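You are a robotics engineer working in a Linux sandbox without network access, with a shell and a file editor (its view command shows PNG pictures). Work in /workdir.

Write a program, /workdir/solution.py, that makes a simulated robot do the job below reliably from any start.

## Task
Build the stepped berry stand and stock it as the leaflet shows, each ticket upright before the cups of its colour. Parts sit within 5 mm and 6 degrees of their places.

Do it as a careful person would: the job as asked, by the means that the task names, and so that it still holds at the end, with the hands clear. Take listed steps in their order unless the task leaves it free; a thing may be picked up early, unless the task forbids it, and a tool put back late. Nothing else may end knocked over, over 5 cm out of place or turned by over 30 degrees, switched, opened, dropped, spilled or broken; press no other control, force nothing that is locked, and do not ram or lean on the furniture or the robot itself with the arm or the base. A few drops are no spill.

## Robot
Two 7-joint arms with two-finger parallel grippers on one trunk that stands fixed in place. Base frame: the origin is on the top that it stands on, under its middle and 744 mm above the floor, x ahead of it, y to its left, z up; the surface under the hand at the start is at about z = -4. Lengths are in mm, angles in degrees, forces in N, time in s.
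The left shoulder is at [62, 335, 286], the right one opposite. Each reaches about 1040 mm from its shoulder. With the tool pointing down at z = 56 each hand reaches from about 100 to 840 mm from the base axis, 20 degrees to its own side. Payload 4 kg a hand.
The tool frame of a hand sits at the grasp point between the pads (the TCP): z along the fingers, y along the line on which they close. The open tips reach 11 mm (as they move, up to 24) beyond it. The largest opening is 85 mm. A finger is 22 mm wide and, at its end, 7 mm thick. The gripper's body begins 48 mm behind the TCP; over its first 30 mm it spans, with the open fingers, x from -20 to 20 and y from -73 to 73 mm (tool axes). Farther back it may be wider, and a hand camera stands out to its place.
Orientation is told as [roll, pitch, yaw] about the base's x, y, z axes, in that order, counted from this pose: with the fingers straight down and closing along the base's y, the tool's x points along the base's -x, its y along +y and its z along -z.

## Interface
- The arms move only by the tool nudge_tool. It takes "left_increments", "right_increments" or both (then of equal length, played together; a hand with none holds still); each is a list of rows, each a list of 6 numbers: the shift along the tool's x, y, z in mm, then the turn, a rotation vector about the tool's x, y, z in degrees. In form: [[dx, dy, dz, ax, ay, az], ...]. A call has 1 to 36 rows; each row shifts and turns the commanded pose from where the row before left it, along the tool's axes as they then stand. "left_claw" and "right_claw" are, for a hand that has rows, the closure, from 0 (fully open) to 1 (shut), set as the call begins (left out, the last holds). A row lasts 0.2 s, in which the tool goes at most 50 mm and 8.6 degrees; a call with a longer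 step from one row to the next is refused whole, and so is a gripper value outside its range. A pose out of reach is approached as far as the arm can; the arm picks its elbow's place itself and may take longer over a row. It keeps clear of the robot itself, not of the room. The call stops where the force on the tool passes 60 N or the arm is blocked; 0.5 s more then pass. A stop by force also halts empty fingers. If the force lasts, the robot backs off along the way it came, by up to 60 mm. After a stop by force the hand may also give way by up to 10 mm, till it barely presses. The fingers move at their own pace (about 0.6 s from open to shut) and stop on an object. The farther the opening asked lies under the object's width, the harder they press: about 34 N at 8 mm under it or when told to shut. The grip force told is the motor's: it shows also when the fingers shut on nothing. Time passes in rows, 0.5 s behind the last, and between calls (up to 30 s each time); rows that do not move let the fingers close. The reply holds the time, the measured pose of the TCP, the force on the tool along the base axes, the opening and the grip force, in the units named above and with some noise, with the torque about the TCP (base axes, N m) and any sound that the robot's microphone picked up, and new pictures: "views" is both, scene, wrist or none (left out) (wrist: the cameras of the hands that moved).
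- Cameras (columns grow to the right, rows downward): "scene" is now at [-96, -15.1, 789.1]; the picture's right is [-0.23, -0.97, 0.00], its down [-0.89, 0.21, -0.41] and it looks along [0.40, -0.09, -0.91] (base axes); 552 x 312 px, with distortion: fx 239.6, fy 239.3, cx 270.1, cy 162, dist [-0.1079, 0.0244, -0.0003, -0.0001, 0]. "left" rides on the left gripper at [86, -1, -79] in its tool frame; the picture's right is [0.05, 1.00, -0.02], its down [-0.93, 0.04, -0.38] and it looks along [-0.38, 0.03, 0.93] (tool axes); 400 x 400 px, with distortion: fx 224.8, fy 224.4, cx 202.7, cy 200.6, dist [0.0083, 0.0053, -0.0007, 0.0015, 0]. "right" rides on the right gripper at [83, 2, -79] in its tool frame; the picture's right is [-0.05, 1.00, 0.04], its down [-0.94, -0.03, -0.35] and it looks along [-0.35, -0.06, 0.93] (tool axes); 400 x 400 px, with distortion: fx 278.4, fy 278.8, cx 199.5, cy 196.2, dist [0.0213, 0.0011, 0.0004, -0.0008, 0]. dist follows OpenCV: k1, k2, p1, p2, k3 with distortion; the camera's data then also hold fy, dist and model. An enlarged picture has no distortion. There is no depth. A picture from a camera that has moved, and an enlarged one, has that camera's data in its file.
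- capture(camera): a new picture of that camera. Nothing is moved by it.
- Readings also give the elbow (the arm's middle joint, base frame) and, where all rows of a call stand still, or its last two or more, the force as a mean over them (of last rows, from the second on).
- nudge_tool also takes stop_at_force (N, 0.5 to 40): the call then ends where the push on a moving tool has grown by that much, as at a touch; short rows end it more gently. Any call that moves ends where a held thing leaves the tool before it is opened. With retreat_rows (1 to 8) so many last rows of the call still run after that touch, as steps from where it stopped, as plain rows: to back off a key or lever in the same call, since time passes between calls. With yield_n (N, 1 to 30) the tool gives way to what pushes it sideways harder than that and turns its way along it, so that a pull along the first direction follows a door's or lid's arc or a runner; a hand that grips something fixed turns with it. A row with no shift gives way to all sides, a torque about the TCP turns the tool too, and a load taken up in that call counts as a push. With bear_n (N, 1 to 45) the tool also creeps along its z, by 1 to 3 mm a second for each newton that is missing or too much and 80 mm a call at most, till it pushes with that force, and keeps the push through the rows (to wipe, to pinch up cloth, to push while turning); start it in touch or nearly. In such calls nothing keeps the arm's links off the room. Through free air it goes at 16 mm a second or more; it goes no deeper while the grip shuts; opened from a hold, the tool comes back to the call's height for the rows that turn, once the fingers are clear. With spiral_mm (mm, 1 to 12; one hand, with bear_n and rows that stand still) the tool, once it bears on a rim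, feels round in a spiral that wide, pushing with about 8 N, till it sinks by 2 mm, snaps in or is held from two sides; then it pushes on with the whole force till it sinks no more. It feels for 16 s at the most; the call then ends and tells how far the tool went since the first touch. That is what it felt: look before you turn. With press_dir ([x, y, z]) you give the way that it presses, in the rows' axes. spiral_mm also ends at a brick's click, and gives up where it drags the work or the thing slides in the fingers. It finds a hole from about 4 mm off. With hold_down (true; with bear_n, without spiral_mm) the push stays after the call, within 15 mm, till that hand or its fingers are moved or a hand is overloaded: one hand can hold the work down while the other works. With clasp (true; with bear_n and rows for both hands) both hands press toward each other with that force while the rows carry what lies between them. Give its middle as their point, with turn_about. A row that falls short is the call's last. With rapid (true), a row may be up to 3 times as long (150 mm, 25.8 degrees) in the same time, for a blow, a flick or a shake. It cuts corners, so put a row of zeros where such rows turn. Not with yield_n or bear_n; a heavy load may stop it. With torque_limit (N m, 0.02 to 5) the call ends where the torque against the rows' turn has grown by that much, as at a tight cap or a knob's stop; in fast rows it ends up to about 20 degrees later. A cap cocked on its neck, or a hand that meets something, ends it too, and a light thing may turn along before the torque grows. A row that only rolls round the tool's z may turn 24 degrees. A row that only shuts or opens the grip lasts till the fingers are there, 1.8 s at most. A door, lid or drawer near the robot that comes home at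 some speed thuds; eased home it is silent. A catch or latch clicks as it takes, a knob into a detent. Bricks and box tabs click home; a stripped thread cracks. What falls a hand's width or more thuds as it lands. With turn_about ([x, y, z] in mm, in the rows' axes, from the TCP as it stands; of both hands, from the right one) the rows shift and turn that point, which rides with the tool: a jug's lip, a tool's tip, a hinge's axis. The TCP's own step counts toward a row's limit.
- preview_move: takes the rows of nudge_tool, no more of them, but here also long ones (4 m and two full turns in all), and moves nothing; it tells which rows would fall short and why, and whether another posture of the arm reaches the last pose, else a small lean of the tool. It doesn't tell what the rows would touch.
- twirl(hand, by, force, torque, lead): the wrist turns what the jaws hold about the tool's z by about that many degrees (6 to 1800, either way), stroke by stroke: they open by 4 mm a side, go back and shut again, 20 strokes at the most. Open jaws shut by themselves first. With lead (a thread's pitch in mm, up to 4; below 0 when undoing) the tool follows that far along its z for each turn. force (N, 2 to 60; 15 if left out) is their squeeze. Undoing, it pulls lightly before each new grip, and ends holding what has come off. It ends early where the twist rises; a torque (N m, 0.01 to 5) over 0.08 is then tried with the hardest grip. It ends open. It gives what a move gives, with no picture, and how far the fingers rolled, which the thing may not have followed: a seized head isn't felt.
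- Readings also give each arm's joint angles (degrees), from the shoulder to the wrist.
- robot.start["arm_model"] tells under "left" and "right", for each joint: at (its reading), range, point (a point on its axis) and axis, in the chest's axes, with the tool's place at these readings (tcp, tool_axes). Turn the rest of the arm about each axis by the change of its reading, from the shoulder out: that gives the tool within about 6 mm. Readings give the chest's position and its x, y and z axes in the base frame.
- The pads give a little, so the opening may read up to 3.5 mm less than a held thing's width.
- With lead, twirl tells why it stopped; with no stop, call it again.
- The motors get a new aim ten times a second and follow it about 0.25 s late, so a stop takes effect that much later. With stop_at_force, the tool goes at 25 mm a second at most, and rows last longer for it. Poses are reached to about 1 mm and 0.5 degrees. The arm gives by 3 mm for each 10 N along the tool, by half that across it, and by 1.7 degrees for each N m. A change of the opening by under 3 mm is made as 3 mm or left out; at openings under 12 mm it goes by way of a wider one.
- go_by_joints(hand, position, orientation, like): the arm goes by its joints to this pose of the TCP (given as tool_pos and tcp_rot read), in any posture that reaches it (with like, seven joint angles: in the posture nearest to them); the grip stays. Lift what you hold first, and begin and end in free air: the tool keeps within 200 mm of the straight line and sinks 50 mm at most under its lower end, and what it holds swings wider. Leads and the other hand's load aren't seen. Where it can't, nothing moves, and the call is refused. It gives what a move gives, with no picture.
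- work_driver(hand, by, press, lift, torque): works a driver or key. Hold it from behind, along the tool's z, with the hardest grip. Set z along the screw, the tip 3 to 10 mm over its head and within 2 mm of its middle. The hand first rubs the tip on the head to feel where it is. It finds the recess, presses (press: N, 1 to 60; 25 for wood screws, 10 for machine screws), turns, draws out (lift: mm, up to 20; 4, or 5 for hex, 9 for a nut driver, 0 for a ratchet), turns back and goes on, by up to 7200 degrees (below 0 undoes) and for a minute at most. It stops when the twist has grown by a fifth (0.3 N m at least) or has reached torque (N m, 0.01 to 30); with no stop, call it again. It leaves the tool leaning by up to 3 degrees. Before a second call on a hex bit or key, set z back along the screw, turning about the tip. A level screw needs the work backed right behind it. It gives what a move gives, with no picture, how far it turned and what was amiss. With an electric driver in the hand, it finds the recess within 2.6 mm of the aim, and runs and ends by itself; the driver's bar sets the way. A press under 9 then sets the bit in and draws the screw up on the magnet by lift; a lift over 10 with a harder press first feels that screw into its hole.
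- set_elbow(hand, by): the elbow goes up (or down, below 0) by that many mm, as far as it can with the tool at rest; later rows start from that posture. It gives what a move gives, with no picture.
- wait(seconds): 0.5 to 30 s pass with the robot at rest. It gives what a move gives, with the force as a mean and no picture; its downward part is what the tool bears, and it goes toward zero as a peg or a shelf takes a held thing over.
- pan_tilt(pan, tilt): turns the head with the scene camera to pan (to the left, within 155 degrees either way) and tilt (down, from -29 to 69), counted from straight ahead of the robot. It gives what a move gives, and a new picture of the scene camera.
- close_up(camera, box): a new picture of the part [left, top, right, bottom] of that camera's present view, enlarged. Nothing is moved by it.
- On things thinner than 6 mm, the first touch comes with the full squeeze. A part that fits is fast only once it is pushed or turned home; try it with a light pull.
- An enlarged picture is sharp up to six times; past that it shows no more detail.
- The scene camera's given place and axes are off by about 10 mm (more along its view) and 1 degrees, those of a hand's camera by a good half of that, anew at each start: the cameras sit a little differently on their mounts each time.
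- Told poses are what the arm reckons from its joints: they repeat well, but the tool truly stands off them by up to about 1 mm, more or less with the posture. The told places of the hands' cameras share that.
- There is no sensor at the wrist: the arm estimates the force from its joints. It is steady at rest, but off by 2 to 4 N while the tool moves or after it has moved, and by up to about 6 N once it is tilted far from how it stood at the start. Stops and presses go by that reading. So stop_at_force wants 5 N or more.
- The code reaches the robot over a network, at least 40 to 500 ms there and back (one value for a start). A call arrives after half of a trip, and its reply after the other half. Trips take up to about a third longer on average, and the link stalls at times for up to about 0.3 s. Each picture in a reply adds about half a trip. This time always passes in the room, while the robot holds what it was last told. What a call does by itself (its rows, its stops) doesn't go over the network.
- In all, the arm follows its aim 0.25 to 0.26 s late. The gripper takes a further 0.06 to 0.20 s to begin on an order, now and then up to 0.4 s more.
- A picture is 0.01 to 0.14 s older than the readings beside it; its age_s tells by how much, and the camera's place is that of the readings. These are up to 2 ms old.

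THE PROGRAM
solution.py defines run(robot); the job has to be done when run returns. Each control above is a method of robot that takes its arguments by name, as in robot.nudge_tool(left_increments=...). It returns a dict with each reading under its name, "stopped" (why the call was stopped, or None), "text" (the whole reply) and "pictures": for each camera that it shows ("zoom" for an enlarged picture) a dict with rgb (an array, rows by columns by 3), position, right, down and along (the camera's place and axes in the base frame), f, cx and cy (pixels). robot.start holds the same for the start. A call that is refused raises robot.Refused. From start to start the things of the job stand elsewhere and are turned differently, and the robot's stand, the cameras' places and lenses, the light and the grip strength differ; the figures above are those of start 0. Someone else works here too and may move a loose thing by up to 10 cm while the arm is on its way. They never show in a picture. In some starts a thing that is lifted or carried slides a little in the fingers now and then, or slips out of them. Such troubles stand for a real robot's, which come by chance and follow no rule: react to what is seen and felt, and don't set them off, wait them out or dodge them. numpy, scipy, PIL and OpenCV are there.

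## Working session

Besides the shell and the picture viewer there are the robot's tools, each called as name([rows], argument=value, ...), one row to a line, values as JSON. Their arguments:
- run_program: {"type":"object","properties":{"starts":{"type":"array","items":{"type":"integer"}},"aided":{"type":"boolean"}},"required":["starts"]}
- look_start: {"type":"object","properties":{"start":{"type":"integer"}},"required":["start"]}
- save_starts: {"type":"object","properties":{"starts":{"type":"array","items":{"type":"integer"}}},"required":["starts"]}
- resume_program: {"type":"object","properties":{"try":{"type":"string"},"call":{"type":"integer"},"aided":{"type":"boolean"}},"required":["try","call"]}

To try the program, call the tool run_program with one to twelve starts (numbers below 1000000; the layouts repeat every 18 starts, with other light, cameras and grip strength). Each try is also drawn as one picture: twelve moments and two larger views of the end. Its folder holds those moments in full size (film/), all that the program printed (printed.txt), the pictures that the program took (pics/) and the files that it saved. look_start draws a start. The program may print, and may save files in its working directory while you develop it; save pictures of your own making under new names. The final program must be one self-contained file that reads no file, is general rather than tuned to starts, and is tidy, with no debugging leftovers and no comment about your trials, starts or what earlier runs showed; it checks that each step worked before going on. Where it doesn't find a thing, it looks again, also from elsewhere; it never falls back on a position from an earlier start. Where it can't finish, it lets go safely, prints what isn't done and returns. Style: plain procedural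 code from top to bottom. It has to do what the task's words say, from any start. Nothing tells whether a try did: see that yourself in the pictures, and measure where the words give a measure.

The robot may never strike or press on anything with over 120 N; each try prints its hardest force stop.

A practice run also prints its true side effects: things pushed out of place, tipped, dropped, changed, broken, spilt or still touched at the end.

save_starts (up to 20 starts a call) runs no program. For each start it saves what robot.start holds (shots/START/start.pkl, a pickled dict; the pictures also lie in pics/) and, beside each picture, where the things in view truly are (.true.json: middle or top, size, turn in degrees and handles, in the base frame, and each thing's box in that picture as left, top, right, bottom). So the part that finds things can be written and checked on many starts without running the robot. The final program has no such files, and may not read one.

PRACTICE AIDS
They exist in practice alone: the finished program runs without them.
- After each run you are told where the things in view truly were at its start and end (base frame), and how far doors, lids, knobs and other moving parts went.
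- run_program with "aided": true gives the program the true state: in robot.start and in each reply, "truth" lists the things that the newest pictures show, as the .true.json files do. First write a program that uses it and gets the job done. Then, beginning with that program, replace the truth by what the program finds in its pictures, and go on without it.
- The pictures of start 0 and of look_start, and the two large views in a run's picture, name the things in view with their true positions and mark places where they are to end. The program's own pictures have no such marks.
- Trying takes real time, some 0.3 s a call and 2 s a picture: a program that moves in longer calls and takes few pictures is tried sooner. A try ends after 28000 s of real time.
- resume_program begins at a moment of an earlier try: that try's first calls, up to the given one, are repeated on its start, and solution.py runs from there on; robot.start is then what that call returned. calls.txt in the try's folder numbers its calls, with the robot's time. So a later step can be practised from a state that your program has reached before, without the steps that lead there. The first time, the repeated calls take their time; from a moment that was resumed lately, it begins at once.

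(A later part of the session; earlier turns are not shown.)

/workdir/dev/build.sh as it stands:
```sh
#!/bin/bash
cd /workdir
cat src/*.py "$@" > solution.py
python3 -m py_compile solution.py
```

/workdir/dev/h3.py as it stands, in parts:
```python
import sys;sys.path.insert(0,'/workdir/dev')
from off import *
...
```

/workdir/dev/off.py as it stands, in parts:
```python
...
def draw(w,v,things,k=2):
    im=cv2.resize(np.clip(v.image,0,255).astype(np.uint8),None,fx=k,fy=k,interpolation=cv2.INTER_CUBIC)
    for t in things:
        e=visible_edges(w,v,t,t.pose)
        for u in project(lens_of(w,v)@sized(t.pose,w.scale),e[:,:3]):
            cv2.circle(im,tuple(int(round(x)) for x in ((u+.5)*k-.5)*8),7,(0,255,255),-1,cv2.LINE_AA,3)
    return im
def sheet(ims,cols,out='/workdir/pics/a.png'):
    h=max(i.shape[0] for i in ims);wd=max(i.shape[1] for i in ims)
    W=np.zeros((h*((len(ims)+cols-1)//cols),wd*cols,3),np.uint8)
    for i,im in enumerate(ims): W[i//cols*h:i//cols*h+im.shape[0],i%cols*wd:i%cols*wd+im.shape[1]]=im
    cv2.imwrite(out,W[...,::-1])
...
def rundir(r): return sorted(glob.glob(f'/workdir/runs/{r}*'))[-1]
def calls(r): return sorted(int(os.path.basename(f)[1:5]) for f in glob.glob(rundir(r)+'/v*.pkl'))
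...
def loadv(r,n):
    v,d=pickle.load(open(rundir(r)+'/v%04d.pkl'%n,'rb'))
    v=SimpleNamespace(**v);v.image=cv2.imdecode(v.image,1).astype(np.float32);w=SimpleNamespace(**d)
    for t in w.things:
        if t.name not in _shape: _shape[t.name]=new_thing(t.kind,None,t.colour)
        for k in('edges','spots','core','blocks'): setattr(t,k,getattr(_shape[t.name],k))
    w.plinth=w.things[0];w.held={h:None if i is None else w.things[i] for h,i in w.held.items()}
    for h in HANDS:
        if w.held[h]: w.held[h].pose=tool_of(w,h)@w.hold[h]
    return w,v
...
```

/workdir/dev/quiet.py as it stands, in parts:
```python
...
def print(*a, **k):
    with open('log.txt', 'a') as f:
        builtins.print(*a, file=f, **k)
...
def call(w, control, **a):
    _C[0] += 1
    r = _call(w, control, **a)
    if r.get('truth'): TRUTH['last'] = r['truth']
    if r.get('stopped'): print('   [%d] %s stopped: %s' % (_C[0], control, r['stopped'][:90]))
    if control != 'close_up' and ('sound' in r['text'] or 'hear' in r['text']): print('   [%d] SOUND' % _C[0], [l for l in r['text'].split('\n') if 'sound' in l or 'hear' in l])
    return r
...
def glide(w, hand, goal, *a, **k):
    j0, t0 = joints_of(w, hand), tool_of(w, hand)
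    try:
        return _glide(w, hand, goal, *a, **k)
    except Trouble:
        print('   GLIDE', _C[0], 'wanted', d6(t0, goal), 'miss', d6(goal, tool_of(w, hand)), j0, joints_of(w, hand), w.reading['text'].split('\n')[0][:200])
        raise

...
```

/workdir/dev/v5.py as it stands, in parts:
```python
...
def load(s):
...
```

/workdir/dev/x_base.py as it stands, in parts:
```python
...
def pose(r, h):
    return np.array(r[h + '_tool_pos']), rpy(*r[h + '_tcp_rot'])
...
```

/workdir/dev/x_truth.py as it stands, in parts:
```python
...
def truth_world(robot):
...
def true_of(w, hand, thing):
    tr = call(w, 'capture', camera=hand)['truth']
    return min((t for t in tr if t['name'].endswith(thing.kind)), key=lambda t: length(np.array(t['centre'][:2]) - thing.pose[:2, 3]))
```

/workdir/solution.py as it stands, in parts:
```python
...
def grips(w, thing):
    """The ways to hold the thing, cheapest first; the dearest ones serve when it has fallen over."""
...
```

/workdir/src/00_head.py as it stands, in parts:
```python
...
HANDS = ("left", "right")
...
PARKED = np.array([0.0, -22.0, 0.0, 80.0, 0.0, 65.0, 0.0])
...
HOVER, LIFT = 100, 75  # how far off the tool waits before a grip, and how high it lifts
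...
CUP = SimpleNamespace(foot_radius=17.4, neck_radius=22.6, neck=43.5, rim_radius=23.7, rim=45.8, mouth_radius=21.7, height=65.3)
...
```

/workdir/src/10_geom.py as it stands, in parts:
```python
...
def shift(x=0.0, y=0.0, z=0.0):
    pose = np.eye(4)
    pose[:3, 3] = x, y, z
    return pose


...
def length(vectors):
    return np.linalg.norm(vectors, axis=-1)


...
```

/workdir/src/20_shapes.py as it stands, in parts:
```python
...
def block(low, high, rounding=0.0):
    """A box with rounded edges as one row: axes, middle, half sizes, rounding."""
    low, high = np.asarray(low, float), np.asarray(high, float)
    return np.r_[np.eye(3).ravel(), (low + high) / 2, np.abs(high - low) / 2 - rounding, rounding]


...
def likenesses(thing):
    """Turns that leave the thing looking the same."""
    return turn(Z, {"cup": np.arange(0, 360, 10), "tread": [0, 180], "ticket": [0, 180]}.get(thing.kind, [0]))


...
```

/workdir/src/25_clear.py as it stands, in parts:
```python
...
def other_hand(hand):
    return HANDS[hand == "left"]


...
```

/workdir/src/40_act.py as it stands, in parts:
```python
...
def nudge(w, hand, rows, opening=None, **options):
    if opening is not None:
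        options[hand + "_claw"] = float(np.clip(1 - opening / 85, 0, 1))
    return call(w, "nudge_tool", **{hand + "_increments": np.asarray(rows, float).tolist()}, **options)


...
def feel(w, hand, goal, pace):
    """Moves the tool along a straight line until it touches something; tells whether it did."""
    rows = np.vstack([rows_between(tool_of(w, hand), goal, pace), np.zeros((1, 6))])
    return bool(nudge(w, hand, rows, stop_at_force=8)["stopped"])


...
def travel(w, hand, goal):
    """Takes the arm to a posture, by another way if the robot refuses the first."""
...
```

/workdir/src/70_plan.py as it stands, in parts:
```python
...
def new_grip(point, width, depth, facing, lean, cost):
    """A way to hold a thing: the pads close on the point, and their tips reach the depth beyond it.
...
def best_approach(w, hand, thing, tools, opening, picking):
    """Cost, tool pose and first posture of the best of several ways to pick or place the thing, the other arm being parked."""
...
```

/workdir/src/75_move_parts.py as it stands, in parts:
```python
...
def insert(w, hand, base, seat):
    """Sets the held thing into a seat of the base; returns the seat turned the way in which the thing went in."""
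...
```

```bash
cd /workdir; cat dev/x_cup.py | head -60; for r in runs/012_start1 runs/013_start3 runs/014_start1 runs/015_start1 runs/016_start3 runs/017_start3 runs/018_start3; do echo "## $r"; cat $r/log.txt | grep -v "calib\|^ *\[\|leaflet\|tread 0" | cut -c1-260 | tail -12; done
```

```text
def run(robot):
    w = truth_world(robot)
    cups = [t for t in w.things if t.kind == 'cup' and t.pose[0, 3] < 470]
    w.room['y'] = block([-500, min(t.pose[1, 3] for t in w.things) - 110, 0], [900, -1500, 1280])
    def sf(hand, o, n=1):
        return nudge(w, hand, np.zeros((n, 6)), o)
    for h in HANDS:
        print('strength', nudge(w, h, np.zeros((12, 6)), 0)[h + '_grip_force']); sf(h, 85)
    i = 0
    for thing in cups:
        try:
            g = grips(w, thing)[0]
            opts = [(best_approach(with_parked(w, other_hand(h)), h, thing, thing.pose @ likenesses(thing) @ g.pose, g.width + SPARE, True), h) for h in HANDS]
            (c, tool, joints), hand = min(opts, key=lambda o: o[0][0] + 3 * (o[1] == HANDS[i % 2]))
            if tool is None or i >= 4: continue
            travel(w, other_hand(hand), PARKED); travel(w, hand, joints)
            glide(w, hand, tool @ shift(z=-50), 10, g.width + SPARE)
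            t = true_of(w, hand, thing)
            if length(tool[:2, 3] - t['centre'][:2]) < 3 and not feel(w, hand, tool, 5):
                z0 = t['centre'][2]
                print('CUP', hand, round(g.width, 1), t['centre'])
                i += 1
                for rep in range(6):
                    out = []
                    for k in np.arange(1.0, 3.3, 0.12):
                        sf(hand, g.width - k + 3.6)
                        r = sf(hand, g.width - k, 2)
                        f = [r[hand + '_grip_force'], call(w, 'wait', seconds=0.5)[hand + '_grip_force']]
                        if r['stopped']: out.append('STOP')
                        if max(f) < 0.25: out.append('.'); continue
                        f += [call(w, 'wait', seconds=0.5)[hand + '_grip_force'] for _ in range(5)]
                        s = '%.1f:%.1f/%.2f' % (k, w.reading[hand + '_width'] - g.width, np.mean(f))
                        if rep < 3 and np.mean(f) > 0.15:
                            rows = [[0, 0, -12, 0, 0, 0], [0] * 6, [0] * 6] + [[0, 0, -12, 0, 0, 0], [0, 0, 12, 0, 0, 0]] * 3 + [[0] * 6] * 3
                            nudge(w, hand, rows)
                            t = true_of(w, hand, thing)
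                            s += '^%d' % (t['centre'][2] - z0)
                            glide(w, hand, tool, 6)
                        out.append(s + ' ')
                        if np.mean(f) > 0.8: break
                    print('  ', ''.join(out))
            sf(hand, g.width + SPARE)
            glide(w, hand, tool @ shift(z=-HOVER), 20)
        except Trouble as t:
            print('T', t)
## runs/012_start1
   steps -5.0:5.4/0.2 -1.9:2.2/0.1 1.2:-0.6/0.2 4.3:-4.6/4.6 7.4:-7.0/6.2 10.5:-10.2/7.0 13.6:-12.2/7.8
  loose False 0.0
  green cup 0.0T the green cup is not where it was
  loose [ 0.21 -0.32  0.11 -0.  ] 0.85
CUP 5 right 45.0 blueberry cup [625.0, -427.0, 22.0] [45.0, 44.0, 62.0]
   steps -4.0:3.8/0.1 -0.9:1.0/0.2 2.2:-1.8/0.7 5.3:-5.0/5.1 8.4:-8.2/6.1 11.5:-10.6/7.0 14.6:-14.6/8.2
  loose [-0.35 -0.21  0.11 -0.  ] 0.76
CUP 6 right 45.0 cranberry cup [228.0, -596.0, 22.0] [45.0, 44.0, 62.0]
   direct -1:1.0/0.1 0:-0.2/0.0 1:-1.0/0.1 2:-1.8/0.7 3:-3.0/1.0 4:-3.4/1.8 5:-5.8/6.0 6:-5.4/3.2 7:-7.8/6.2 8:-7.8/4.6 10:-9.0/6.5
  loose [-0.2  -0.42  0.13  0.  ] 0.65
CUP 8 left 45.0 blueberry cup [324.0, -350.0, 22.0] [45.0, 44.0, 62.0]
   direct -1:1.0/0.1 0:0.2/0.0 1:-1.0/0.6 2:-1.8/0.0 3:-3.0/0.0 4:-3.8/0.0 5:-5.0/0.1 6:-5.8/1.0 7:-7.0/0.1 8:-8.2/0.1 10:-9.8/0.1
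## runs/013_start3
CUP 3.0 51.0 blueberry cup [372.0, -736.0, 31.0] [51.0, 50.0, 71.0]
   -2.3/3.8 -2.3/3.4 -2.3/3.4 -2.3/3.7 -2.3/3.1 lifted [372.0, -736.0, 70.0] [51.0, 50.0, 71.0] -2.3 3.1
   -3.0/7.1 -3.0/7.0 -3.0/7.6 -3.0/7.6 -3.0/6.9
   -3.0/0.1 -3.0/0.0 -3.0/0.0 -3.0/0.0 -3.0/0.1
CUP 3.6 51.0 gooseberry cup [219.0, -526.0, 31.0] [51.0, 50.0, 71.0]
   -2.5/9.0 -2.5/9.3 -2.5/8.7 -2.5/8.9 -2.5/9.2 lifted [219.0, -526.0, 70.0] [51.0, 50.0, 71.0] -2.5 8.5
   -2.3/6.4 -2.3/6.6 -2.3/6.2 -2.3/5.8 -2.3/6.1
   -2.3/6.1 -2.3/6.2 -2.3/6.5 -2.3/6.2 -2.3/6.2
CUP 4.2 51.0 gooseberry cup [341.0, -461.0, 31.0] [51.0, 50.0, 71.0]
   -4.2/0.1 -4.2/0.1 -4.2/0.1 -4.2/0.0 -4.2/0.0 lifted [341.0, -461.0, 31.0] [51.0, 50.0, 71.0] -4.2 0.1
   -4.2/0.0 -4.2/0.0 -4.2/0.0 -4.2/0.1 -4.2/0.0
   -4.2/0.0 -4.2/0.1 -4.2/0.1 -4.2/0.0 -4.2/0.0
## runs/014_start1
tread 8.0:-6.6/6,6 -0.5:1.0/1,1 0.0:1.0/1,1 0.4:0.2/1,2 0.8:-0.2/0,0 1.2:-1.0/0,0 1.6:-1.0/0,0 2.0:-2.2/0,0 3.0:-3.0/0,1 4.0:-3.8/1,1 6.0:-5.8/1,1
   GLIDE 37 wanted [ -0.81  -1.92 -90.94  -1.3    0.4   -0.4 ] miss [-1.51 -1.77  9.06 -1.1   0.3  -0.3 ] [ 18.3  39.5 -37.3 134.2  63.9  27.  -43.6] [ -0.5  30.9 -58.  129.5  40.2  40.2 -20.6] clock: 70.6
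## runs/015_start1
 659.1]
right joints allow a turn about the tool's z of: [310.0, -230.0]
chest position: [0.1, -0.1, 285.9]
chest axes: [[1.0, 0.0, 0.0], [0.0, 1.0, 0.0], [0.0, 0.0, 1.0]]
head pan, tilt: [-0.1, 58.0] None
opened [([541.0, -188.0, 22.0], 0), ([433.0, -444.0, 22.0], 0), ([207.0, -313.0, 11.0], 83)] 51.6 0.1 [267.6, -195.8, 96.5]
None
back [([541.0, -188.0, 22.0], 0), ([433.0, -444.0, 22.0], 0), ([207.0, -313.0, 11.0], 83)] 51.6 0.1 [268.5, -190.5, 115.8]
None
back [([541.0, -188.0, 22.0], 0), ([433.0, -444.0, 22.0], 0), ([207.0, -313.0, 11.0], 83)] 51.6 0.1 [269.1, -185.1, 134.8]
None
back [([541.0, -188.0, 22.0], 0), ([433.0, -444.0, 22.0], 0), ([207.0, -313.0, 11.0], 83)] 51.6 0.0 [269.9, -180.3, 154.3]
## runs/016_start3
T go_by_joints was refused: it found no way there; nothing moved
CUP (2.4,) right 51.0 cranberry cup [312.0, -590.0, 31.0]
rep 3
   -2.5: n3 5.1(0.1-8.0) -1.3: n1 2.7(2.7-2.7)
CUP (2.0,) right 51.0 blueberry cup [372.0, -736.0, 31.0]
   -1.8: n3 1.2(0.7-1.9) -1.3: n47 0.1(0.0-0.7)
T go_by_joints was refused: it found no way there; nothing moved
T the left arm fell short
CUP (1.2, 4.3) right 51.0 gooseberry cup [341.0, -461.0, 31.0]
   -3.7: n4 9.3(8.6-10.1) -3.5: n16 6.9(5.9-8.6) -3.0: n30 6.0(4.5-6.8)
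## runs/017_start3
   -13.0: -2.5/0.1/-0 -10.1: -2.5/0.1/1 -8.2: -2.5/0.3/4 -6.1: -2.3/3.4/7 -4.6: -2.3/4.8/8 -1.7: -1.8/5.0/7 0.3: -1.8/6.5/10 4.1: -1.8/5.9/9 6.4: -1.8/7.0/11 10.2: -1.8/5.4/8 13.7: -1.8/5.5/7 17.2: -1.8/3.7/2
   16.7: -1.8/6.6/8
CUP 4.0 right 51.0 blueberry cup [372.0, -736.0, 31.0]
   -13.1: -3.5/0.0/-2 -10.2: -3.5/0.2/-1 -8.4: -3.5/0.8/2 -7.7: -3.0/2.3/5 -5.2: -4.7/14.3/6 -5.2: -4.2/14.7/11 -5.1: -4.2/14.5/16 -5.1: -4.2/16.1/22
   GLIDE 61 wanted [-0.45 -0.29 25.02  0.1  -0.3   0.1 ] miss [-0.3  -0.11 13.58  0.1  -0.2  -0.1 ] [-52.2  42.4   0.6  91.5  -0.5  45.7   1.1] [-52.3  46.4   0.6  92.2  -0.8  41.6   1.4] clock: 103.1
T the right hand fell short
CUP 4.0 right 51.0 blueberry cup [84.0, -595.0, 31.0]
   -12.8: -3.7/0.0/1 -10.5: -3.7/0.3/0 -8.6: -3.7/0.5/2 -6.8: -3.5/4.0/5 -3.9: -3.5/4.0/8 -0.9: -3.0/5.6/10 0.3: -3.0/6.1/11 1.4: -3.0/7.1/16 2.3: -3.0/7.3/26
   0.6: -3.0/5.1/4
CUP 2.4 right 51.0 gooseberry cup [219.0, -526.0, 31.0]
   -13.5: -2.3/0.2/0 -10.5: -2.3/0.1/-1 -7.4: -2.3/0.0/-1 -4.8: -2.3/0.1/-2 -2.0: -1.8/0.9/1 0.5: -1.8/1.5/2 1.4: -1.8/3.5/8 2.6: -1.3/5.2/12 3.8: -1.1/6.8/21
   20.5: -2.3/0.1/2
## runs/018_start3
   -6 3 -4 t 5.2 -18.1 0.0 [ 0.44 -0.24  0.28  0.08 -0.3  -6.  ] ['fingers rolled: -6.0', 'strokes: 1']
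      up -18.1 0.2 [313.0, -590.0, 31.0]
   -30 3 -4 t 6.1 -18.6 0.0 [ -0.65  -0.55  -0.42  -0.07   0.12 -29.9 ] ['fingers rolled: -30.0', 'strokes: 1']
      up -18.6 0.0 [313.0, -589.0, 31.0]
   -400 3 -1 t 10.9 -28.7 71.7 [  0.19   2.41  -5.52  -0.04  -0.13 149.8 ] ['fingers rolled: -210.0', 'strokes: 2', 'stopped: it has come off its thread and is still held']
      up -28.7 71.5 [311.0, -593.0, 48.0]
   GLIDE 39 wanted [  -1.25    2.58   -0.47    0.04    0.13 -149.8 ] miss [  0.97   5.87  -6.02  -0.06   1.   127.3 ] [-87.   53.7 -63.5 120.2  65.2  52.5 165.3] [-91.7  80.7 -93.7 120.2  80.7  89.  175.1] clock: 86.5
T stopped in row 4 (right hand): the arm was blocked (upper arm on something outside); the commanded pose is now the measured one
T stopped (right hand): the arm was blocked (upper arm on something outside); the commanded pose is now the measured one
T stopped (right hand): the arm was blocked (upper arm on something outside); the commanded pose is now the measured one
T stopped (right hand): the arm was blocked (upper arm on something outside); the commanded pose is now the measured one
T stopped (right hand): the arm was blocked (upper arm on something outside); the commanded pose is now the measured one
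```

```bash
cd /workdir; for r in runs/012_start4 runs/012_start6 runs/013_start1 runs/013_start5 runs/013_start6; do echo "## $r"; cat $r/log.txt | grep -v "calib\|^ *\[\|leaflet\|tread 0\|loose" | sed 's/ cup \[[^]]*\] \[[^]]*\]//; s/lifted \[[^,]*,[^,]*,/up/; s/\] \[[^]]*\]//' | cut -c1-170 | head -14; done; echo; for r in runs/022_start8 runs/022_start12; do echo "## $r"; head -16 $r/log.txt | cut -c1-200; done; sed -n 1,200p runs/013_start1/solution.py >/dev/null; awk '/^def run/{f++} f>=1' runs/013_start1/solution.py | tail -32
```

```text
## runs/012_start4
  side 0.85looked [430.66 218.35  -7.94
== call 69 clock 154.0 cpu 26
empty left 60:0.5/0.1 47:0.3/0.1 44:0.4/0.0 41:0.3/0.1 60:0.5/0.0 45:0.1/0.1 60:0.5/0.0 44:0.4/0.1 60:0.5/0.0 43:0.2/0.0 60:0.5/0.1 42:0.5/0.0 85:0.2/0.1
empty right 60:0.0/0.1 47:0.3/0.1 44:-0.1/0.1 41:0.3/0.0 60:0.0/0.1 45:0.1/0.1 60:0.0/0.1 44:-0.1/0.1 60:0.0/0.1 43:0.2/0.0 60:0.0/0.1 42:0.0/0.0 85:0.2/0.1
CUP 0 right 49.8 cranberry
   direct -1:1.3/0.0 0:0.6/0.1 1:-0.6/0.1 2:-1.3/0.6 3:-2.3/2.9 4:-2.5/6.4 5:-3.0/6.1 6:-3.5/9.4 7:-3.5/11.7 8:-4.2/18.2 10:-4.2/22.1
CUP 1 right 49.8 gooseberry
   steps -6.0:6.1/0.0 -2.9:3.5/0.2 0.2:0.1/0.1 3.3:-2.3/4.2 6.4:-3.5/12.8 9.5:-3.7/20.3 12.6:-5.9/30.9
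CUP 2 right 49.8 blueberry
   direct -1:1.3/0.0 0:0.6/0.1 1:-0.6/0.2 2:-1.1/0.9 3:-1.8/3.7 4:-2.3/5.1 5:-2.5/8.8 6:-3.0/11.2 7:-3.5/14.2 8:-3.7/17.2 10:-4.9/22.3
CUP 3 right 49.8 cranberry
   steps -5.0:4.7/0.1 -1.9:1.8/0.1 1.2:-0.6/0.9 4.3:-1.8/5.0 7.4:-3.5/16.5 10.5:-6.6/18.3 13.6:-8.5/20.1
CUP 4 left 49.8 gooseberry
   direct -1:1.3/0.0 0:0.6/0.1 1:-0.6/0.2 2:-1.1/0.9 3:-1.3/3.3 4:-1.8/5.7 5:-2.3/7.2 6:-2.5/10.7 7:-3.0/14.5 8:-3.5/17.9 10:-3.7/25.3
## runs/012_start6
== call 66 clock 125.2 cpu 22
empty left 60:0.5/0.1 47:0.2/0.1 44:0.5/0.1 41:0.2/0.0 60:0.5/0.1 45:0.2/0.0 60:0.5/0.1 44:0.5/0.1 60:0.5/0.1 43:0.2/0.0 60:0.5/0.1 42:0.5/0.1 85:-0.2/0.1
empty right 60:0.0/0.1 47:0.2/0.1 44:0.0/0.1 41:0.2/0.1 60:0.0/0.0 45:0.2/0.0 60:0.0/0.0 44:0.0/0.0 60:0.0/0.0 43:0.2/0.2 60:0.0/0.1 42:0.0/0.1 85:0.2/0.1
CUP 0 right 46.4 cranberry
   direct -1:0.8/0.0 0:-0.4/0.0 1:-1.2/0.2 2:-1.9/1.2 3:-2.4/1.5 4:-3.6/0.0
CUP 1 right 46.4 gooseberry
   steps -6.0:6.4/0.1 -2.9:3.1/0.0 0.2:0.4/0.0 3.3:-2.9/3.2 6.4:-6.4/7.2 9.5:-8.4/7.4 12.6:-12.4/8.5
T no clear way for the left arm
CUP 3 left 46.4 cranberry
   steps -5.0:5.6/0.0 -1.9:1.6/0.0 1.2:-1.2/0.9 4.3:-4.9/5.4 7.4:-6.9/6.4 10.5:-9.9/7.8 13.6:-12.9/8.9
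CUP 4 left 46.4 gooseberry
   direct -1:1.1/0.0 0:0.4/0.0 1:-0.9/0.1 2:-1.2/0.3 3:-3.2/5.2 4:-2.9/3.4 5:-4.9/6.5 6:-5.2/6.5 7:-5.2/6.7 8:-6.4/7.3 10:-7.9/7.8
CUP 5 left 46.4 blueberry
   steps -4.0:3.6/0.0 -0.9:0.8/0.1 2.2:-1.9/0.8 5.3:-5.6/6.3 8.4:-7.2/7.6 11.5:-11.2/9.4 14.6:-13.9/0.1
## runs/013_start1
empty right 0:0.0/73.0 30:0.0/0.1 3:-1.0/0.5 85:0.2/0.0 scale 0.9513888888888888
{'name': 'cranberry cup', 'centre': [433.0, -444.0, 22.0], 'size': [45.0, 44.0, 62.0], 'yaw': 171.0, 'tilt': 0, 'foot_top_z': [-9.0, 53.0]}
CUP 2.4 45.1 cranberry
   -2.3/0.7 -2.3/1.0 -2.3/0.7 -2.3/1.4 -2.3/1.6 up 62.0 -2.3 1.0
   -2.3/0.9 -2.3/1.1 -2.3/0.6 -2.3/1.1 -2.3/1.0
   -2.3/0.0 -2.3/1.1 -2.3/0.0 -2.3/0.7 -2.3/0.9
CUP 3.0 45.1 cranberry
   -3.9/4.0 -3.9/3.7 -3.9/4.5 -3.5/4.3 -3.5/4.2 up 62.0 -3.9 3.9
   -2.7/2.2 -2.7/1.9 -2.7/1.7 -2.7/2.0 -2.7/1.9
   -2.7/1.5 -2.7/1.8 -2.7/1.7 -2.7/1.7 -2.7/1.7
T the right hand fell short
CUP 3.6 45.1 blueberry
   -3.1/3.0 -3.1/2.3 -3.1/2.8 -3.1/2.3 -3.1/2.1 up 62.0 -3.1 2.1
   -2.7/2.7 -2.7/2.3 -2.7/2.5 -2.7/2.1 -2.7/2.7
## runs/013_start5
empty right 0:0.0/31.0 30:0.0/0.1 3:-1.0/0.0 85:0.2/0.1 scale 0.9409722222222222
{'name': 'cranberry cup', 'centre': [235.0, -433.0, 31.0], 'size': [45.0, 44.0, 62.0], 'yaw': 126.0, 'tilt': 0, 'foot_top_z': [0.0, 61.0]}
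T stopped in row 8 (right hand): the arm was blocked (upper arm on something outside); the commanded pose is now the measured one
{'name': 'cranberry cup', 'centre': [353.0, -447.0, 31.0], 'size': [45.0, 44.0, 62.0], 'yaw': -79.0, 'tilt': 0, 'foot_top_z': [0.0, 61.0]}
CUP 2.4 44.6 cranberry
   -1.1/2.5 -1.1/3.4 -1.1/2.9 -1.1/3.1 -1.1/2.9 up 70.0 -1.1 2.7
   -1.1/3.2 -1.1/2.8 -1.1/3.4 -1.1/3.7 -1.1/3.5
   -1.4/3.4 -1.4/3.4 -1.4/3.7 -1.4/2.7 -1.4/3.7
CUP 3.0 44.6 blueberry
   -1.4/3.6 -1.4/3.6 -1.4/3.9 -1.4/4.0 -1.4/3.7 up 71.0 -1.4 3.2
   -1.4/4.2 -1.4/4.0 -1.4/3.6 -1.4/4.0 -1.4/4.2
   -1.4/3.3 -1.4/3.5 -1.4/3.9 -1.4/3.8 -1.4/3.4
T the right hand fell short
CUP 3.6 44.6 gooseberry
## runs/013_start6
empty right 0:0.0/57.1 30:0.0/0.0 3:1.0/0.0 85:0.2/0.0 scale 0.9826388888888888
T go_by_joints was refused: it found no way there; nothing moved
{'name': 'cranberry cup', 'centre': [338.0, -446.0, 29.0], 'size': [46.0, 46.0, 64.0], 'yaw': 23.0, 'tilt': 0, 'foot_top_z': [-3.0, 62.0]}
CUP 2.4 46.6 cranberry
   -2.1/1.3 -2.1/1.5 -2.1/0.8 -2.1/0.2 -2.1/0.7 up 70.0 -2.1 0.6
   -2.1/1.0 -1.8/0.3 -1.8/0.3 -1.8/0.8 -2.1/0.3
   -1.8/0.6 -1.8/0.8 -1.8/1.0 -1.8/0.7 -1.8/0.3
CUP 3.0 46.6 blueberry
   -2.6/0.7 -2.6/1.7 -2.6/1.4 -2.6/1.8 -2.6/1.5 up 70.0 -2.6 1.1
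   -2.1/1.6 -2.1/1.6 -2.1/1.5 -2.1/1.0 -2.1/1.1
   -3.1/0.0 -3.1/0.1 -3.1/0.0 -3.1/0.0 -3.1/0.1
CUP 3.6 46.6 blueberry
   -3.1/3.1 -3.1/3.0 -3.1/3.1 -3.1/2.8 -3.1/2.9 up 70.0 -3.1 2.7
   -3.4/4.6 -3.4/4.7 -3.4/4.9 -3.4/4.8 -3.4/4.6

## runs/022_start8
strength 46.5
strength 47.3
CUP right 44.1 [375.0, -246.0, 28.0]
   ....1.5:-1.2/0.84^12 
   ...1.4:-1.2/0.73^13 1.5:-1.2/0.47^12 1.6:-1.2/0.47^12 .1.8:-1.2/0.29^12 2.0:-1.2/0.34^12 2.1:-1.7/1.23^13 
   .......1.8:-1.7/1.03^12 
   ......1.7:-1.7/0.84 
   .....1.6:-1.7/0.73 1.7:-1.7/0.33 1.8:-1.7/0.34 2.0:-1.2/0.30 2.1:-1.2/0.44 2.2:-2.0/1.44 
   ....1.5:-1.2/0.09 ...2.0:-2.0/0.91 
CUP right 44.1 [111.0, 93.0, 28.0]
   1.0:-0.9/0.37^13 1.1:-0.9/0.29^12 1.2:-0.9/0.36^12 1.4:-0.9/0.19^11 .1.6:-1.7/0.61^12 1.7:-1.7/0.49^12 1.8:-1.7/0.33^12 2.0:-1.7/0.34^13 2.1:-1.7/0.43^12 2.2:-1.7/0.16^8 .2.4:-2.5/1.29^12 
   ..........2.2:-2.0/0.86^12 
   .........2.1:-2.0/0.77^13 2.2:-2.0/0.57^12 2.3:-2.0/0.76^13 2.4:-2.0/0.49^12 2.6:-1.7/0.94^13 
   .....1.6:-1.7/0.57 1.7:-1.7/0.43 1.8:-1.7/0.31 ....2.4:-2.5/1.06 
   ..........2.2:-2.0/0.86 
   .........2.1:-2.0/0.86 
## runs/022_start12
strength 27.3
strength 29.5
CUP right 47.4 [333.0, -142.0, 26.0]
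   .1.1:-0.9/0.61^12 1.2:-0.9/0.51^12 1.4:-0.9/0.44^12 1.5:-0.6/0.33^12 1.6:-1.5/1.07^12 
   ..1.2:-0.9/0.66^12 1.4:-0.9/0.50^13 1.5:-0.9/0.59^12 .1.7:-1.5/1.13^12 
   1.0:-0.6/0.29^5 ..1.4:-0.9/0.80^12 1.5:-0.9/0.73^12 1.6:-0.9/0.57^12 1.7:-1.5/1.27^12 
   1.0:-0.6/0.30 ...1.5:-0.9/0.90 
   .1.1:-0.9/0.63 .1.4:-0.9/0.47 1.5:-0.9/0.29 1.6:-1.5/0.90 
   ..1.2:-0.9/0.70 1.4:-0.9/0.56 1.5:-0.9/0.49 1.6:-0.9/0.44 1.7:-1.5/0.99 
CUP left 47.4 [258.0, -155.0, 26.0]
   .1.1:-0.9/0.31^12 ..1.5:-1.5/0.81^13 
   ..1.2:-0.9/0.74^12 1.4:-0.9/0.59^12 ..1.7:-1.5/1.07^12 
   ....1.5:-1.5/0.87^12 
   .1.1:-0.9/0.69 1.2:-0.9/0.27 1.4:-0.9/0.33 1.5:-0.9/0.41 1.6:-1.5/1.16 
   ...1.4:-0.9/0.83 
   .1.1:-0.9/0.54 1.2:-0.9/0.50 1.4:-0.9/0.29 1.5:-0.9/0.40 1.6:-1.5/0.89 
    travel(w, 'left', PARKED)
    i = 0
    for thing in cups:
        try:
            g = grips(w, thing)[0]
            c, tool, joints = best_approach(w, hand, thing, thing.pose @ likenesses(thing) @ g.pose, g.width + SPARE, True)
            if tool is None or i > 3: continue
            travel(w, hand, joints)
            t = true_of(w, hand, thing)
            if i == 0: print(t)
            tool[:2, 3] = t['centre'][:2]
            glide(w, hand, tool, 10, g.width + SPARE)
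            k = (2.4, 3.0, 3.6, 4.2)[i]; i += 1
            print('CUP', k, round(g.width, 1), t['name'], t['centre'], t['size'])
            for rep in range(3):
                out = []
                sf(hand, g.width - k + 3.1)
                r = sf(hand, g.width - k)
                for j in range(5):
                    out.append('%.1f/%.1f' % (r[hand + '_width'] - g.width, r[hand + '_grip_force']))
                    r = call(w, 'wait', seconds=0.5)
                if rep == 0:
                    snap(w, hand, [100, 160, 320, 380])
                    nudge(w, hand, rows_between(tool, shift(z=40) @ tool, 8))
                    t = true_of(w, hand, thing)
                    out += ['lifted', t['centre'], t['size'], round(w.reading[hand + '_width'] - g.width, 1), w.reading[hand + '_grip_force']]
                    nudge(w, hand, rows_between(shift(z=40) @ tool, tool, 8))
                print('  ', *out)
                sf(hand, g.width + 8)
            glide(w, hand, tool @ shift(z=-HOVER), 20)
        except Trouble as t:
            print('T', t)
```

```bash
cd /workdir; cat dev/x_truth.py; cat > /tmp/t.py <<'E'
import sys;sys.path.insert(0,'/workdir/dev')
from off import *
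r='035_start79'
ns=[]
for n in calls(r):
    if 230<n<2700:
        v,d=pickle.load(open(rundir(r)+'/v%04d.pkl'%n,'rb'))
        if v['camera']!='scene' and d['reading'][v['camera']+'_width']<55: ns.append((n,d['reading'][v['camera']+'_width'],d['reading'][v['camera']+'_grip_force']))
print(ns)
ims=[]
for i in (0,1,6,7,12,13,-8,-7):
    n=ns[i][0];w,v=loadv(r,n);im=draw(w,v,[],2)[240:720,150:650]
    im=np.clip(255*(im/255.)**.6,0,255).astype(np.uint8)
    cv2.putText(im,str(ns[i]),(2,14),0,.5,(255,255,0));ims.append(im)
sheet(ims,4)
E
python3 /tmp/t.py
```

```text
COL={'cran':'red','blue':'blue','goos':'green'}
def from_truth(t):
    k=t['name'].split()[-1]
    return new_thing(k,shift(*t['centre'][:2],t['foot_top_z'][0])@turn(Z,t['yaw']),COL.get(t['name'][:4]))
def truth_world(robot):
    w = new_world(robot)
    tr = robot.start['truth']
    w.things = [from_truth(t) for t in tr]
    w.plinth = w.things[0]
    w.table = w.plinth.pose[2, 3]
    w.scale = max(tr[0]['size']) / 288
    w.room['x'] = block([560, -900, 0], [900, 900, 280])
    return w
def true_of(w, hand, thing):
    tr = call(w, 'capture', camera=hand)['truth']
    return min((t for t in tr if t['name'].endswith(thing.kind)), key=lambda t: length(np.array(t['centre'][:2]) - thing.pose[:2, 3]))
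[(365, 48.9, 0.9), (367, 48.9, 0.5), (620, 49.1, 0.7), (622, 49.1, 0.4), (694, 48.9, 0.5), (696, 48.3, 0.1), (759, 48.1, 0.8), (761, 48.1, 0.1), (974, 50.5, 0.6), (976, 50.5, 0.3), (1087, 48.9, 0.0), (1089, 48.9, 0.9), (1111, 46.7, 2.7), (1113, 46.7, 2.4), (1115, 46.7, 1.9), (1118, 46.7, 2.5), (1121, 46.7, 1.7), (1125, 46.7, 2.5), (1253, 48.3, 0.6), (1255, 48.3, 0.4), (1682, 46.7, 0.2), (1684, 46.7, 0.3), (1751, 45.9, 0.3), (1753, 45.9, 0.2), (2107, 47.2, 0.0), (2109, 47.2, 0.3), (2172, 47.5, 1.0), (2174, 47.5, 0.3), (2255, 45.9, 0.8), (2257, 45.9, 0.6), (2288, 44.3, 4.6), (2290, 44.3, 4.2), (2292, 44.3, 4.0), (2296, 44.3, 4.0), (2299, 44.3, 3.5), (2303, 44.3, 4.1), (2306, 44.0, 4.3), (2310, 46.7, 0.1)]
```

View /workdir/pics/a.png

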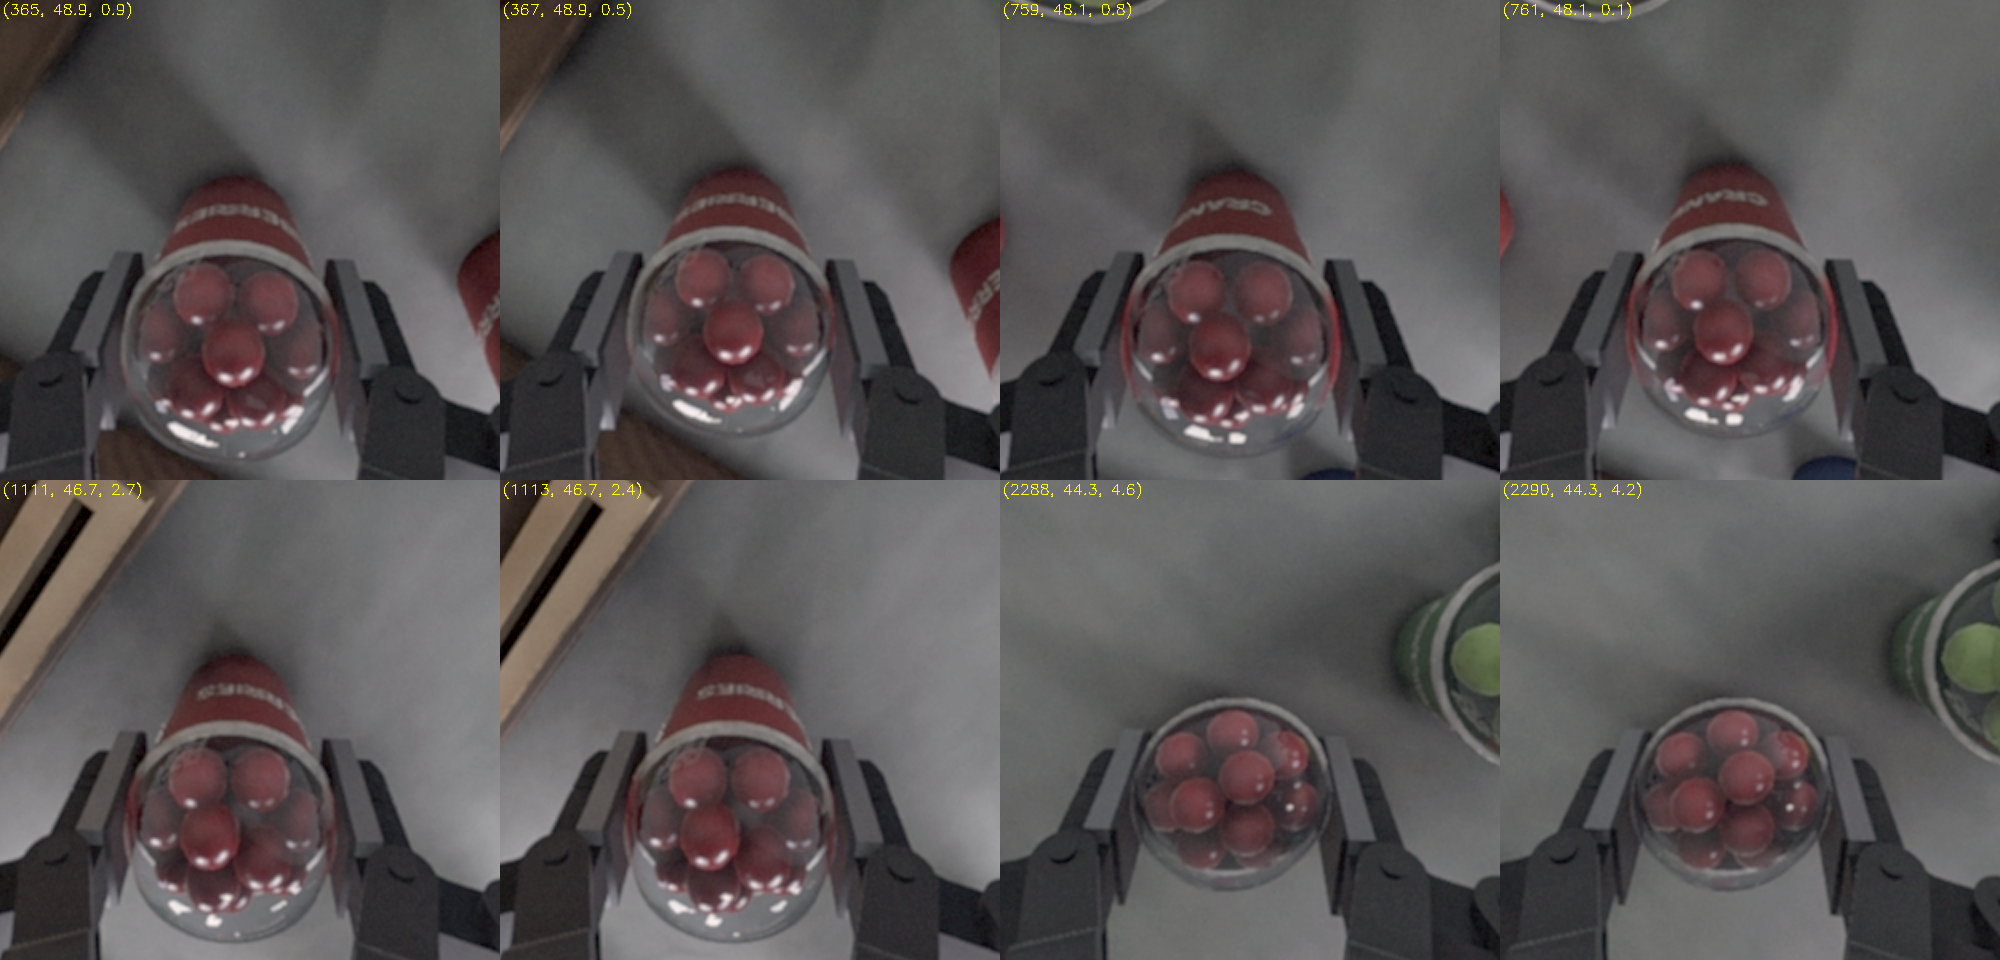

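```bash
cd /workdir; cat > dev/x_cup2.py <<'E'
PLAN = [(20, [3.0]), (8, [3.0]), (20, [4.2]), (8, [4.2]), (8, [1.2, 1.8, 2.4, 2.4, 2.4, 2.4, 2.4, 2.4]), (20, [1.2, 1.8, 2.4, 2.4, 2.4, 2.4, 2.4, 2.4]), (20, [6.0]), (8, [6.0]), (14, [3.0])]
def run(robot):
    w = truth_world(robot)
    cups = [t for t in w.things if t.kind == 'cup']
    w.room['y'] = block([-500, min(t.pose[1, 3] for t in w.things) - 110, 0], [900, -1500, 1280])
    w.room['x'] = block([640, -900, 0], [900, 900, 280]); w.room['l'] = block([545, -280, 0], [900, 300, 280])
    def sf(hand, o, n=3):
        return nudge(w, hand, np.zeros((n, 6)), o)
    def force(hand):
        return np.mean([call(w, 'wait', seconds=0.5)[hand + '_grip_force'] for _ in range(5)])
    for h in HANDS:
        print('strength', nudge(w, h, np.zeros((12, 6)), 0)[h + '_grip_force'], end=' '); sf(h, 85)
    print([t.colour[0] for t in cups])
    i = 0
    for n, thing in enumerate(cups):
        try:
            depth, ks = PLAN[i]
            s = w.scale
            g = new_grip(s * (CUP.rim - 1) * Z, 2 * s * CUP.rim_radius, depth, np.eye(4), 0, 0)
            opts = [(best_approach(w, h, thing, thing.pose @ likenesses(thing) @ g.pose, g.width + 15, True), h) for h in HANDS]
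            (c, tool, joints), hand = min(opts, key=lambda o: o[0][0])
            if tool is None: continue
            travel(w, other_hand(hand), PARKED); travel(w, hand, joints)
            glide(w, hand, tool @ shift(z=-50), 10, g.width + 15)
            t = true_of(w, hand, thing)
            if length(tool[:2, 3] - t['centre'][:2]) < 3 and not feel(w, hand, tool, 5):
                z0 = t['centre'][2]
                i += 1
                out = []
                for k in ks:
                    sf(hand, g.width - k + max(3.6, k + 0.5))
                    r = sf(hand, g.width - k)
                    o = '%.1f:%.1f/%.1f' % (k, r[hand + '_width'] - g.width, force(hand))
                    nudge(w, hand, [[0, 0, -6, 0, 0, 0]] * 2 + [[0] * 6] * 8)
                    t = true_of(w, hand, thing)
                    out.append(o + '^%d/%.1f y%d' % (t['centre'][2] - z0, force(hand), t['yaw']))
                    glide(w, hand, tool, 4)
                print(t['name'].split()[0] + str([c for c in cups if c.colour == thing.colour].index(thing) if False else sum(c.colour == thing.colour for c in cups[:n])), hand[0], 'depth', depth, '  '.join(out))
            sf(hand, g.width + 15)
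            glide(w, hand, tool @ shift(z=-HOVER), 20)
        except Trouble as t:
            print('T', t)
E
dev/build.sh dev/quiet.py dev/x_truth.py dev/x_cup2.py
```

```text
(no output)
```

run_program(starts=[79,73,75], aided=true)

```text
start 79: the program crashed; ended at 0 s after 0 calls; force stops 0; side effects: none; picture: runs/036_start79/film.png
truly, at the start (base frame, mm): grooved plinth middle [368.0, -36.0, 8.0], turned -97.0 degrees; stepped side middle [561.0, 278.0, 58.0], turned 63.0 degrees; stepped side middle [608.0, 254.0, 58.0], turned 63.0 degrees; cup tread middle [201.0, 293.0, -3.0], turned 81.0 degrees; cup tread middle [319.0, 358.0, -3.0], turned -102.0 degrees; cup tread middle [445.0, 294.0, -3.0], turned -105.0 degrees; cranberry cup middle [177.0, -87.0, 26.0], turned 75.0 degrees; cranberry cup middle [353.0, -294.0, 26.0], turned -91.0 degrees; cranberry cup middle [265.0, -329.0, 26.0], turned 169.0 degrees; cranberry ticket middle [439.0, -354.0, 16.0], turned -99.0 degrees; blueberry cup middle [531.0, -307.0, 26.0], turned 112.0 degrees; blueberry cup middle [609.0, -430.0, 26.0], turned 5.0 degrees; blueberry cup middle [174.0, -217.0, 26.0], turned 99.0 degrees; blueberry ticket middle [427.0, -433.0, 16.0], turned 81.0 degrees; gooseberry cup middle [147.0, 110.0, 26.0], turned -50.0 degrees; gooseberry cup middle [154.0, -368.0, 26.0], turned 163.0 degrees
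truly, at the end (base frame, mm): grooved plinth middle [368.0, -36.0, 8.0], turned -97.0 degrees; stepped side middle [561.0, 278.0, 58.0], turned 63.0 degrees; stepped side middle [608.0, 254.0, 58.0], turned 63.0 degrees; cup tread middle [201.0, 293.0, -3.0], turned 81.0 degrees; cup tread middle [319.0, 358.0, -3.0], turned -102.0 degrees; cup tread middle [445.0, 294.0, -3.0], turned -105.0 degrees; cranberry cup middle [177.0, -87.0, 26.0], turned 75.0 degrees; cranberry cup middle [353.0, -294.0, 26.0], turned -91.0 degrees; cranberry cup middle [265.0, -329.0, 26.0], turned 169.0 degrees; cranberry ticket middle [439.0, -354.0, 16.0], turned -99.0 degrees; blueberry cup middle [531.0, -307.0, 26.0], turned 112.0 degrees; blueberry cup middle [609.0, -430.0, 26.0], turned 5.0 degrees; blueberry cup middle [174.0, -217.0, 26.0], turned 99.0 degrees; blueberry ticket middle [427.0, -433.0, 16.0], turned 81.0 degrees; gooseberry cup middle [147.0, 110.0, 26.0], turned -50.0 degrees; gooseberry cup middle [154.0, -368.0, 26.0], turned 163.0 degrees
Traceback (most recent call last):
  File "solution.py", line 2126, in run
    w = truth_world(robot)
  File "solution.py", line 2119, in truth_world
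    w.room['x'] = block([560, -900, 0], [900, 900, 280])
    ^^^^^^
AttributeError: 'types.SimpleNamespace' object has no attribute 'room'. Did you mean: 'robot'?

start 73: the program crashed; ended at 0 s after 0 calls; force stops 0; side effects: none; picture: runs/036_start73/film.png
truly, at the start (base frame, mm): grooved plinth middle [323.0, -140.0, 7.0], turned 13.0 degrees; stepped side middle [459.0, 112.0, 51.0], turned 94.0 degrees; stepped side middle [506.0, 116.0, 51.0], turned 94.0 degrees; cup tread middle [131.0, 145.0, -3.0], turned -84.0 degrees; cup tread middle [270.0, 125.0, -3.0], turned -66.0 degrees; cup tread middle [366.0, 202.0, -3.0], turned -78.0 degrees; cranberry cup middle [541.0, -188.0, 22.0], turned 81.0 degrees; cranberry cup middle [433.0, -444.0, 22.0], turned 171.0 degrees; cranberry cup middle [228.0, -596.0, 22.0], turned -173.0 degrees; cranberry ticket middle [536.0, -380.0, 14.0], turned -85.0 degrees; blueberry cup middle [272.0, -333.0, 22.0], turned 169.0 degrees; blueberry cup middle [320.0, -533.0, 22.0], turned -99.0 degrees; blueberry cup middle [625.0, -427.0, 22.0], turned 10.0 degrees; blueberry ticket middle [530.0, -310.0, 14.0], turned 95.0 degrees; gooseberry cup middle [442.0, -379.0, 22.0], turned -29.0 degrees; gooseberry cup middle [282.0, -401.0, 22.0], turned 88.0 degrees
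truly, at the end (base frame, mm): grooved plinth middle [323.0, -140.0, 7.0], turned 13.0 degrees; stepped side middle [459.0, 112.0, 51.0], turned 94.0 degrees; stepped side middle [506.0, 116.0, 51.0], turned 94.0 degrees; cup tread middle [131.0, 145.0, -3.0], turned -84.0 degrees; cup tread middle [270.0, 125.0, -3.0], turned -66.0 degrees; cup tread middle [366.0, 202.0, -3.0], turned -78.0 degrees; cranberry cup middle [541.0, -188.0, 22.0], turned 81.0 degrees; cranberry cup middle [433.0, -444.0, 22.0], turned 171.0 degrees; cranberry cup middle [228.0, -596.0, 22.0], turned -173.0 degrees; cranberry ticket middle [536.0, -380.0, 14.0], turned -85.0 degrees; blueberry cup middle [272.0, -333.0, 22.0], turned 169.0 degrees; blueberry cup middle [320.0, -533.0, 22.0], turned -99.0 degrees; blueberry cup middle [625.0, -427.0, 22.0], turned 10.0 degrees; blueberry ticket middle [530.0, -310.0, 14.0], turned 95.0 degrees; gooseberry cup middle [442.0, -379.0, 22.0], turned -29.0 degrees; gooseberry cup middle [282.0, -401.0, 22.0], turned 88.0 degrees
Traceback (most recent call last):
  File "solution.py", line 2126, in run
    w = truth_world(robot)
  File "solution.py", line 2119, in truth_world
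    w.room['x'] = block([560, -900, 0], [900, 900, 280])
    ^^^^^^
AttributeError: 'types.SimpleNamespace' object has no attribute 'room'. Did you mean: 'robot'?

start 75: the program crashed; ended at 0 s after 0 calls; force stops 0; side effects: none; picture: runs/036_start75/film.png
truly, at the start (base frame, mm): grooved plinth middle [305.0, -252.0, 14.0], turned 178.0 degrees; stepped side middle [532.0, 79.0, 63.0], turned 77.0 degrees; stepped side middle [585.0, 67.0, 63.0], turned 77.0 degrees; cup tread middle [174.0, 109.0, 2.0], turned 84.0 degrees; cup tread middle [314.0, 65.0, 2.0], turned -95.0 degrees; cup tread middle [421.0, 105.0, 2.0], turned -92.0 degrees; cranberry cup middle [-36.0, -458.0, 31.0], turned 92.0 degrees; cranberry cup middle [88.0, -450.0, 31.0], turned -148.0 degrees; cranberry cup middle [312.0, -590.0, 31.0], turned -139.0 degrees; cranberry ticket middle [399.0, -539.0, 21.0], turned -98.0 degrees; blueberry cup middle [372.0, -736.0, 31.0], turned 28.0 degrees; blueberry cup middle [84.0, -595.0, 31.0], turned -106.0 degrees; blueberry cup middle [531.0, -567.0, 31.0], turned -6.0 degrees; blueberry ticket middle [410.0, -461.0, 21.0], turned 82.0 degrees; gooseberry cup middle [219.0, -526.0, 31.0], turned 14.0 degrees; gooseberry cup middle [341.0, -461.0, 31.0], turned 49.0 degrees
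truly, at the end (base frame, mm): grooved plinth middle [305.0, -252.0, 14.0], turned 178.0 degrees; stepped side middle [532.0, 79.0, 63.0], turned 77.0 degrees; stepped side middle [585.0, 67.0, 63.0], turned 77.0 degrees; cup tread middle [174.0, 109.0, 2.0], turned 84.0 degrees; cup tread middle [314.0, 65.0, 2.0], turned -95.0 degrees; cup tread middle [421.0, 105.0, 2.0], turned -92.0 degrees; cranberry cup middle [-36.0, -458.0, 31.0], turned 92.0 degrees; cranberry cup middle [88.0, -450.0, 31.0], turned -148.0 degrees; cranberry cup middle [312.0, -590.0, 31.0], turned -139.0 degrees; cranberry ticket middle [399.0, -539.0, 21.0], turned -98.0 degrees; blueberry cup middle [372.0, -736.0, 31.0], turned 28.0 degrees; blueberry cup middle [84.0, -595.0, 31.0], turned -106.0 degrees; blueberry cup middle [531.0, -567.0, 31.0], turned -6.0 degrees; blueberry ticket middle [410.0, -461.0, 21.0], turned 82.0 degrees; gooseberry cup middle [219.0, -526.0, 31.0], turned 14.0 degrees; gooseberry cup middle [341.0, -461.0, 31.0], turned 49.0 degrees
Traceback (most recent call last):
  File "solution.py", line 2126, in run
    w = truth_world(robot)
  File "solution.py", line 2119, in truth_world
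    w.room['x'] = block([560, -900, 0], [900, 900, 280])
    ^^^^^^
AttributeError: 'types.SimpleNamespace' object has no attribute 'room'. Did you mean: 'robot'?
```

```bash
cd /workdir; tail -n 14 runs/036*/log.txt | cut -c1-260
```

```text
tail: cannot open 'runs/036*/log.txt' for reading: No such file or directory
```

```bash
cd /workdir; grep -q begin_afresh dev/x_truth.py || sed -i 's/^    w = new_world(robot)$/    w = new_world(robot); begin_afresh(w); w.room = {}/' dev/x_truth.py; dev/build.sh dev/quiet.py dev/x_truth.py dev/x_cup2.py; cd /tmp; python3 - <<'E'
import sys,pickle;sys.path.insert(0,'/workdir')
from solution import *
import builtins
st=pickle.load(open('/workdir/shots/7/start.pkl','rb'))
import json,glob
tr=json.load(open(glob.glob('/workdir/shots/7/pics/*scene*.true.json')[0]))
st['truth']=tr if isinstance(tr,list) else next(v for v in tr.values() if isinstance(v,list))
w=truth_world(SimpleNamespace(start=st))
t=[t for t in w.things if t.kind=='cup'][0];g=grips(w,t)[0]
builtins.print(best_approach(w,'left',t,t.pose@likenesses(t)@g.pose,g.width+15,True)[0])
E
```

```text
0.08382230665783101
```

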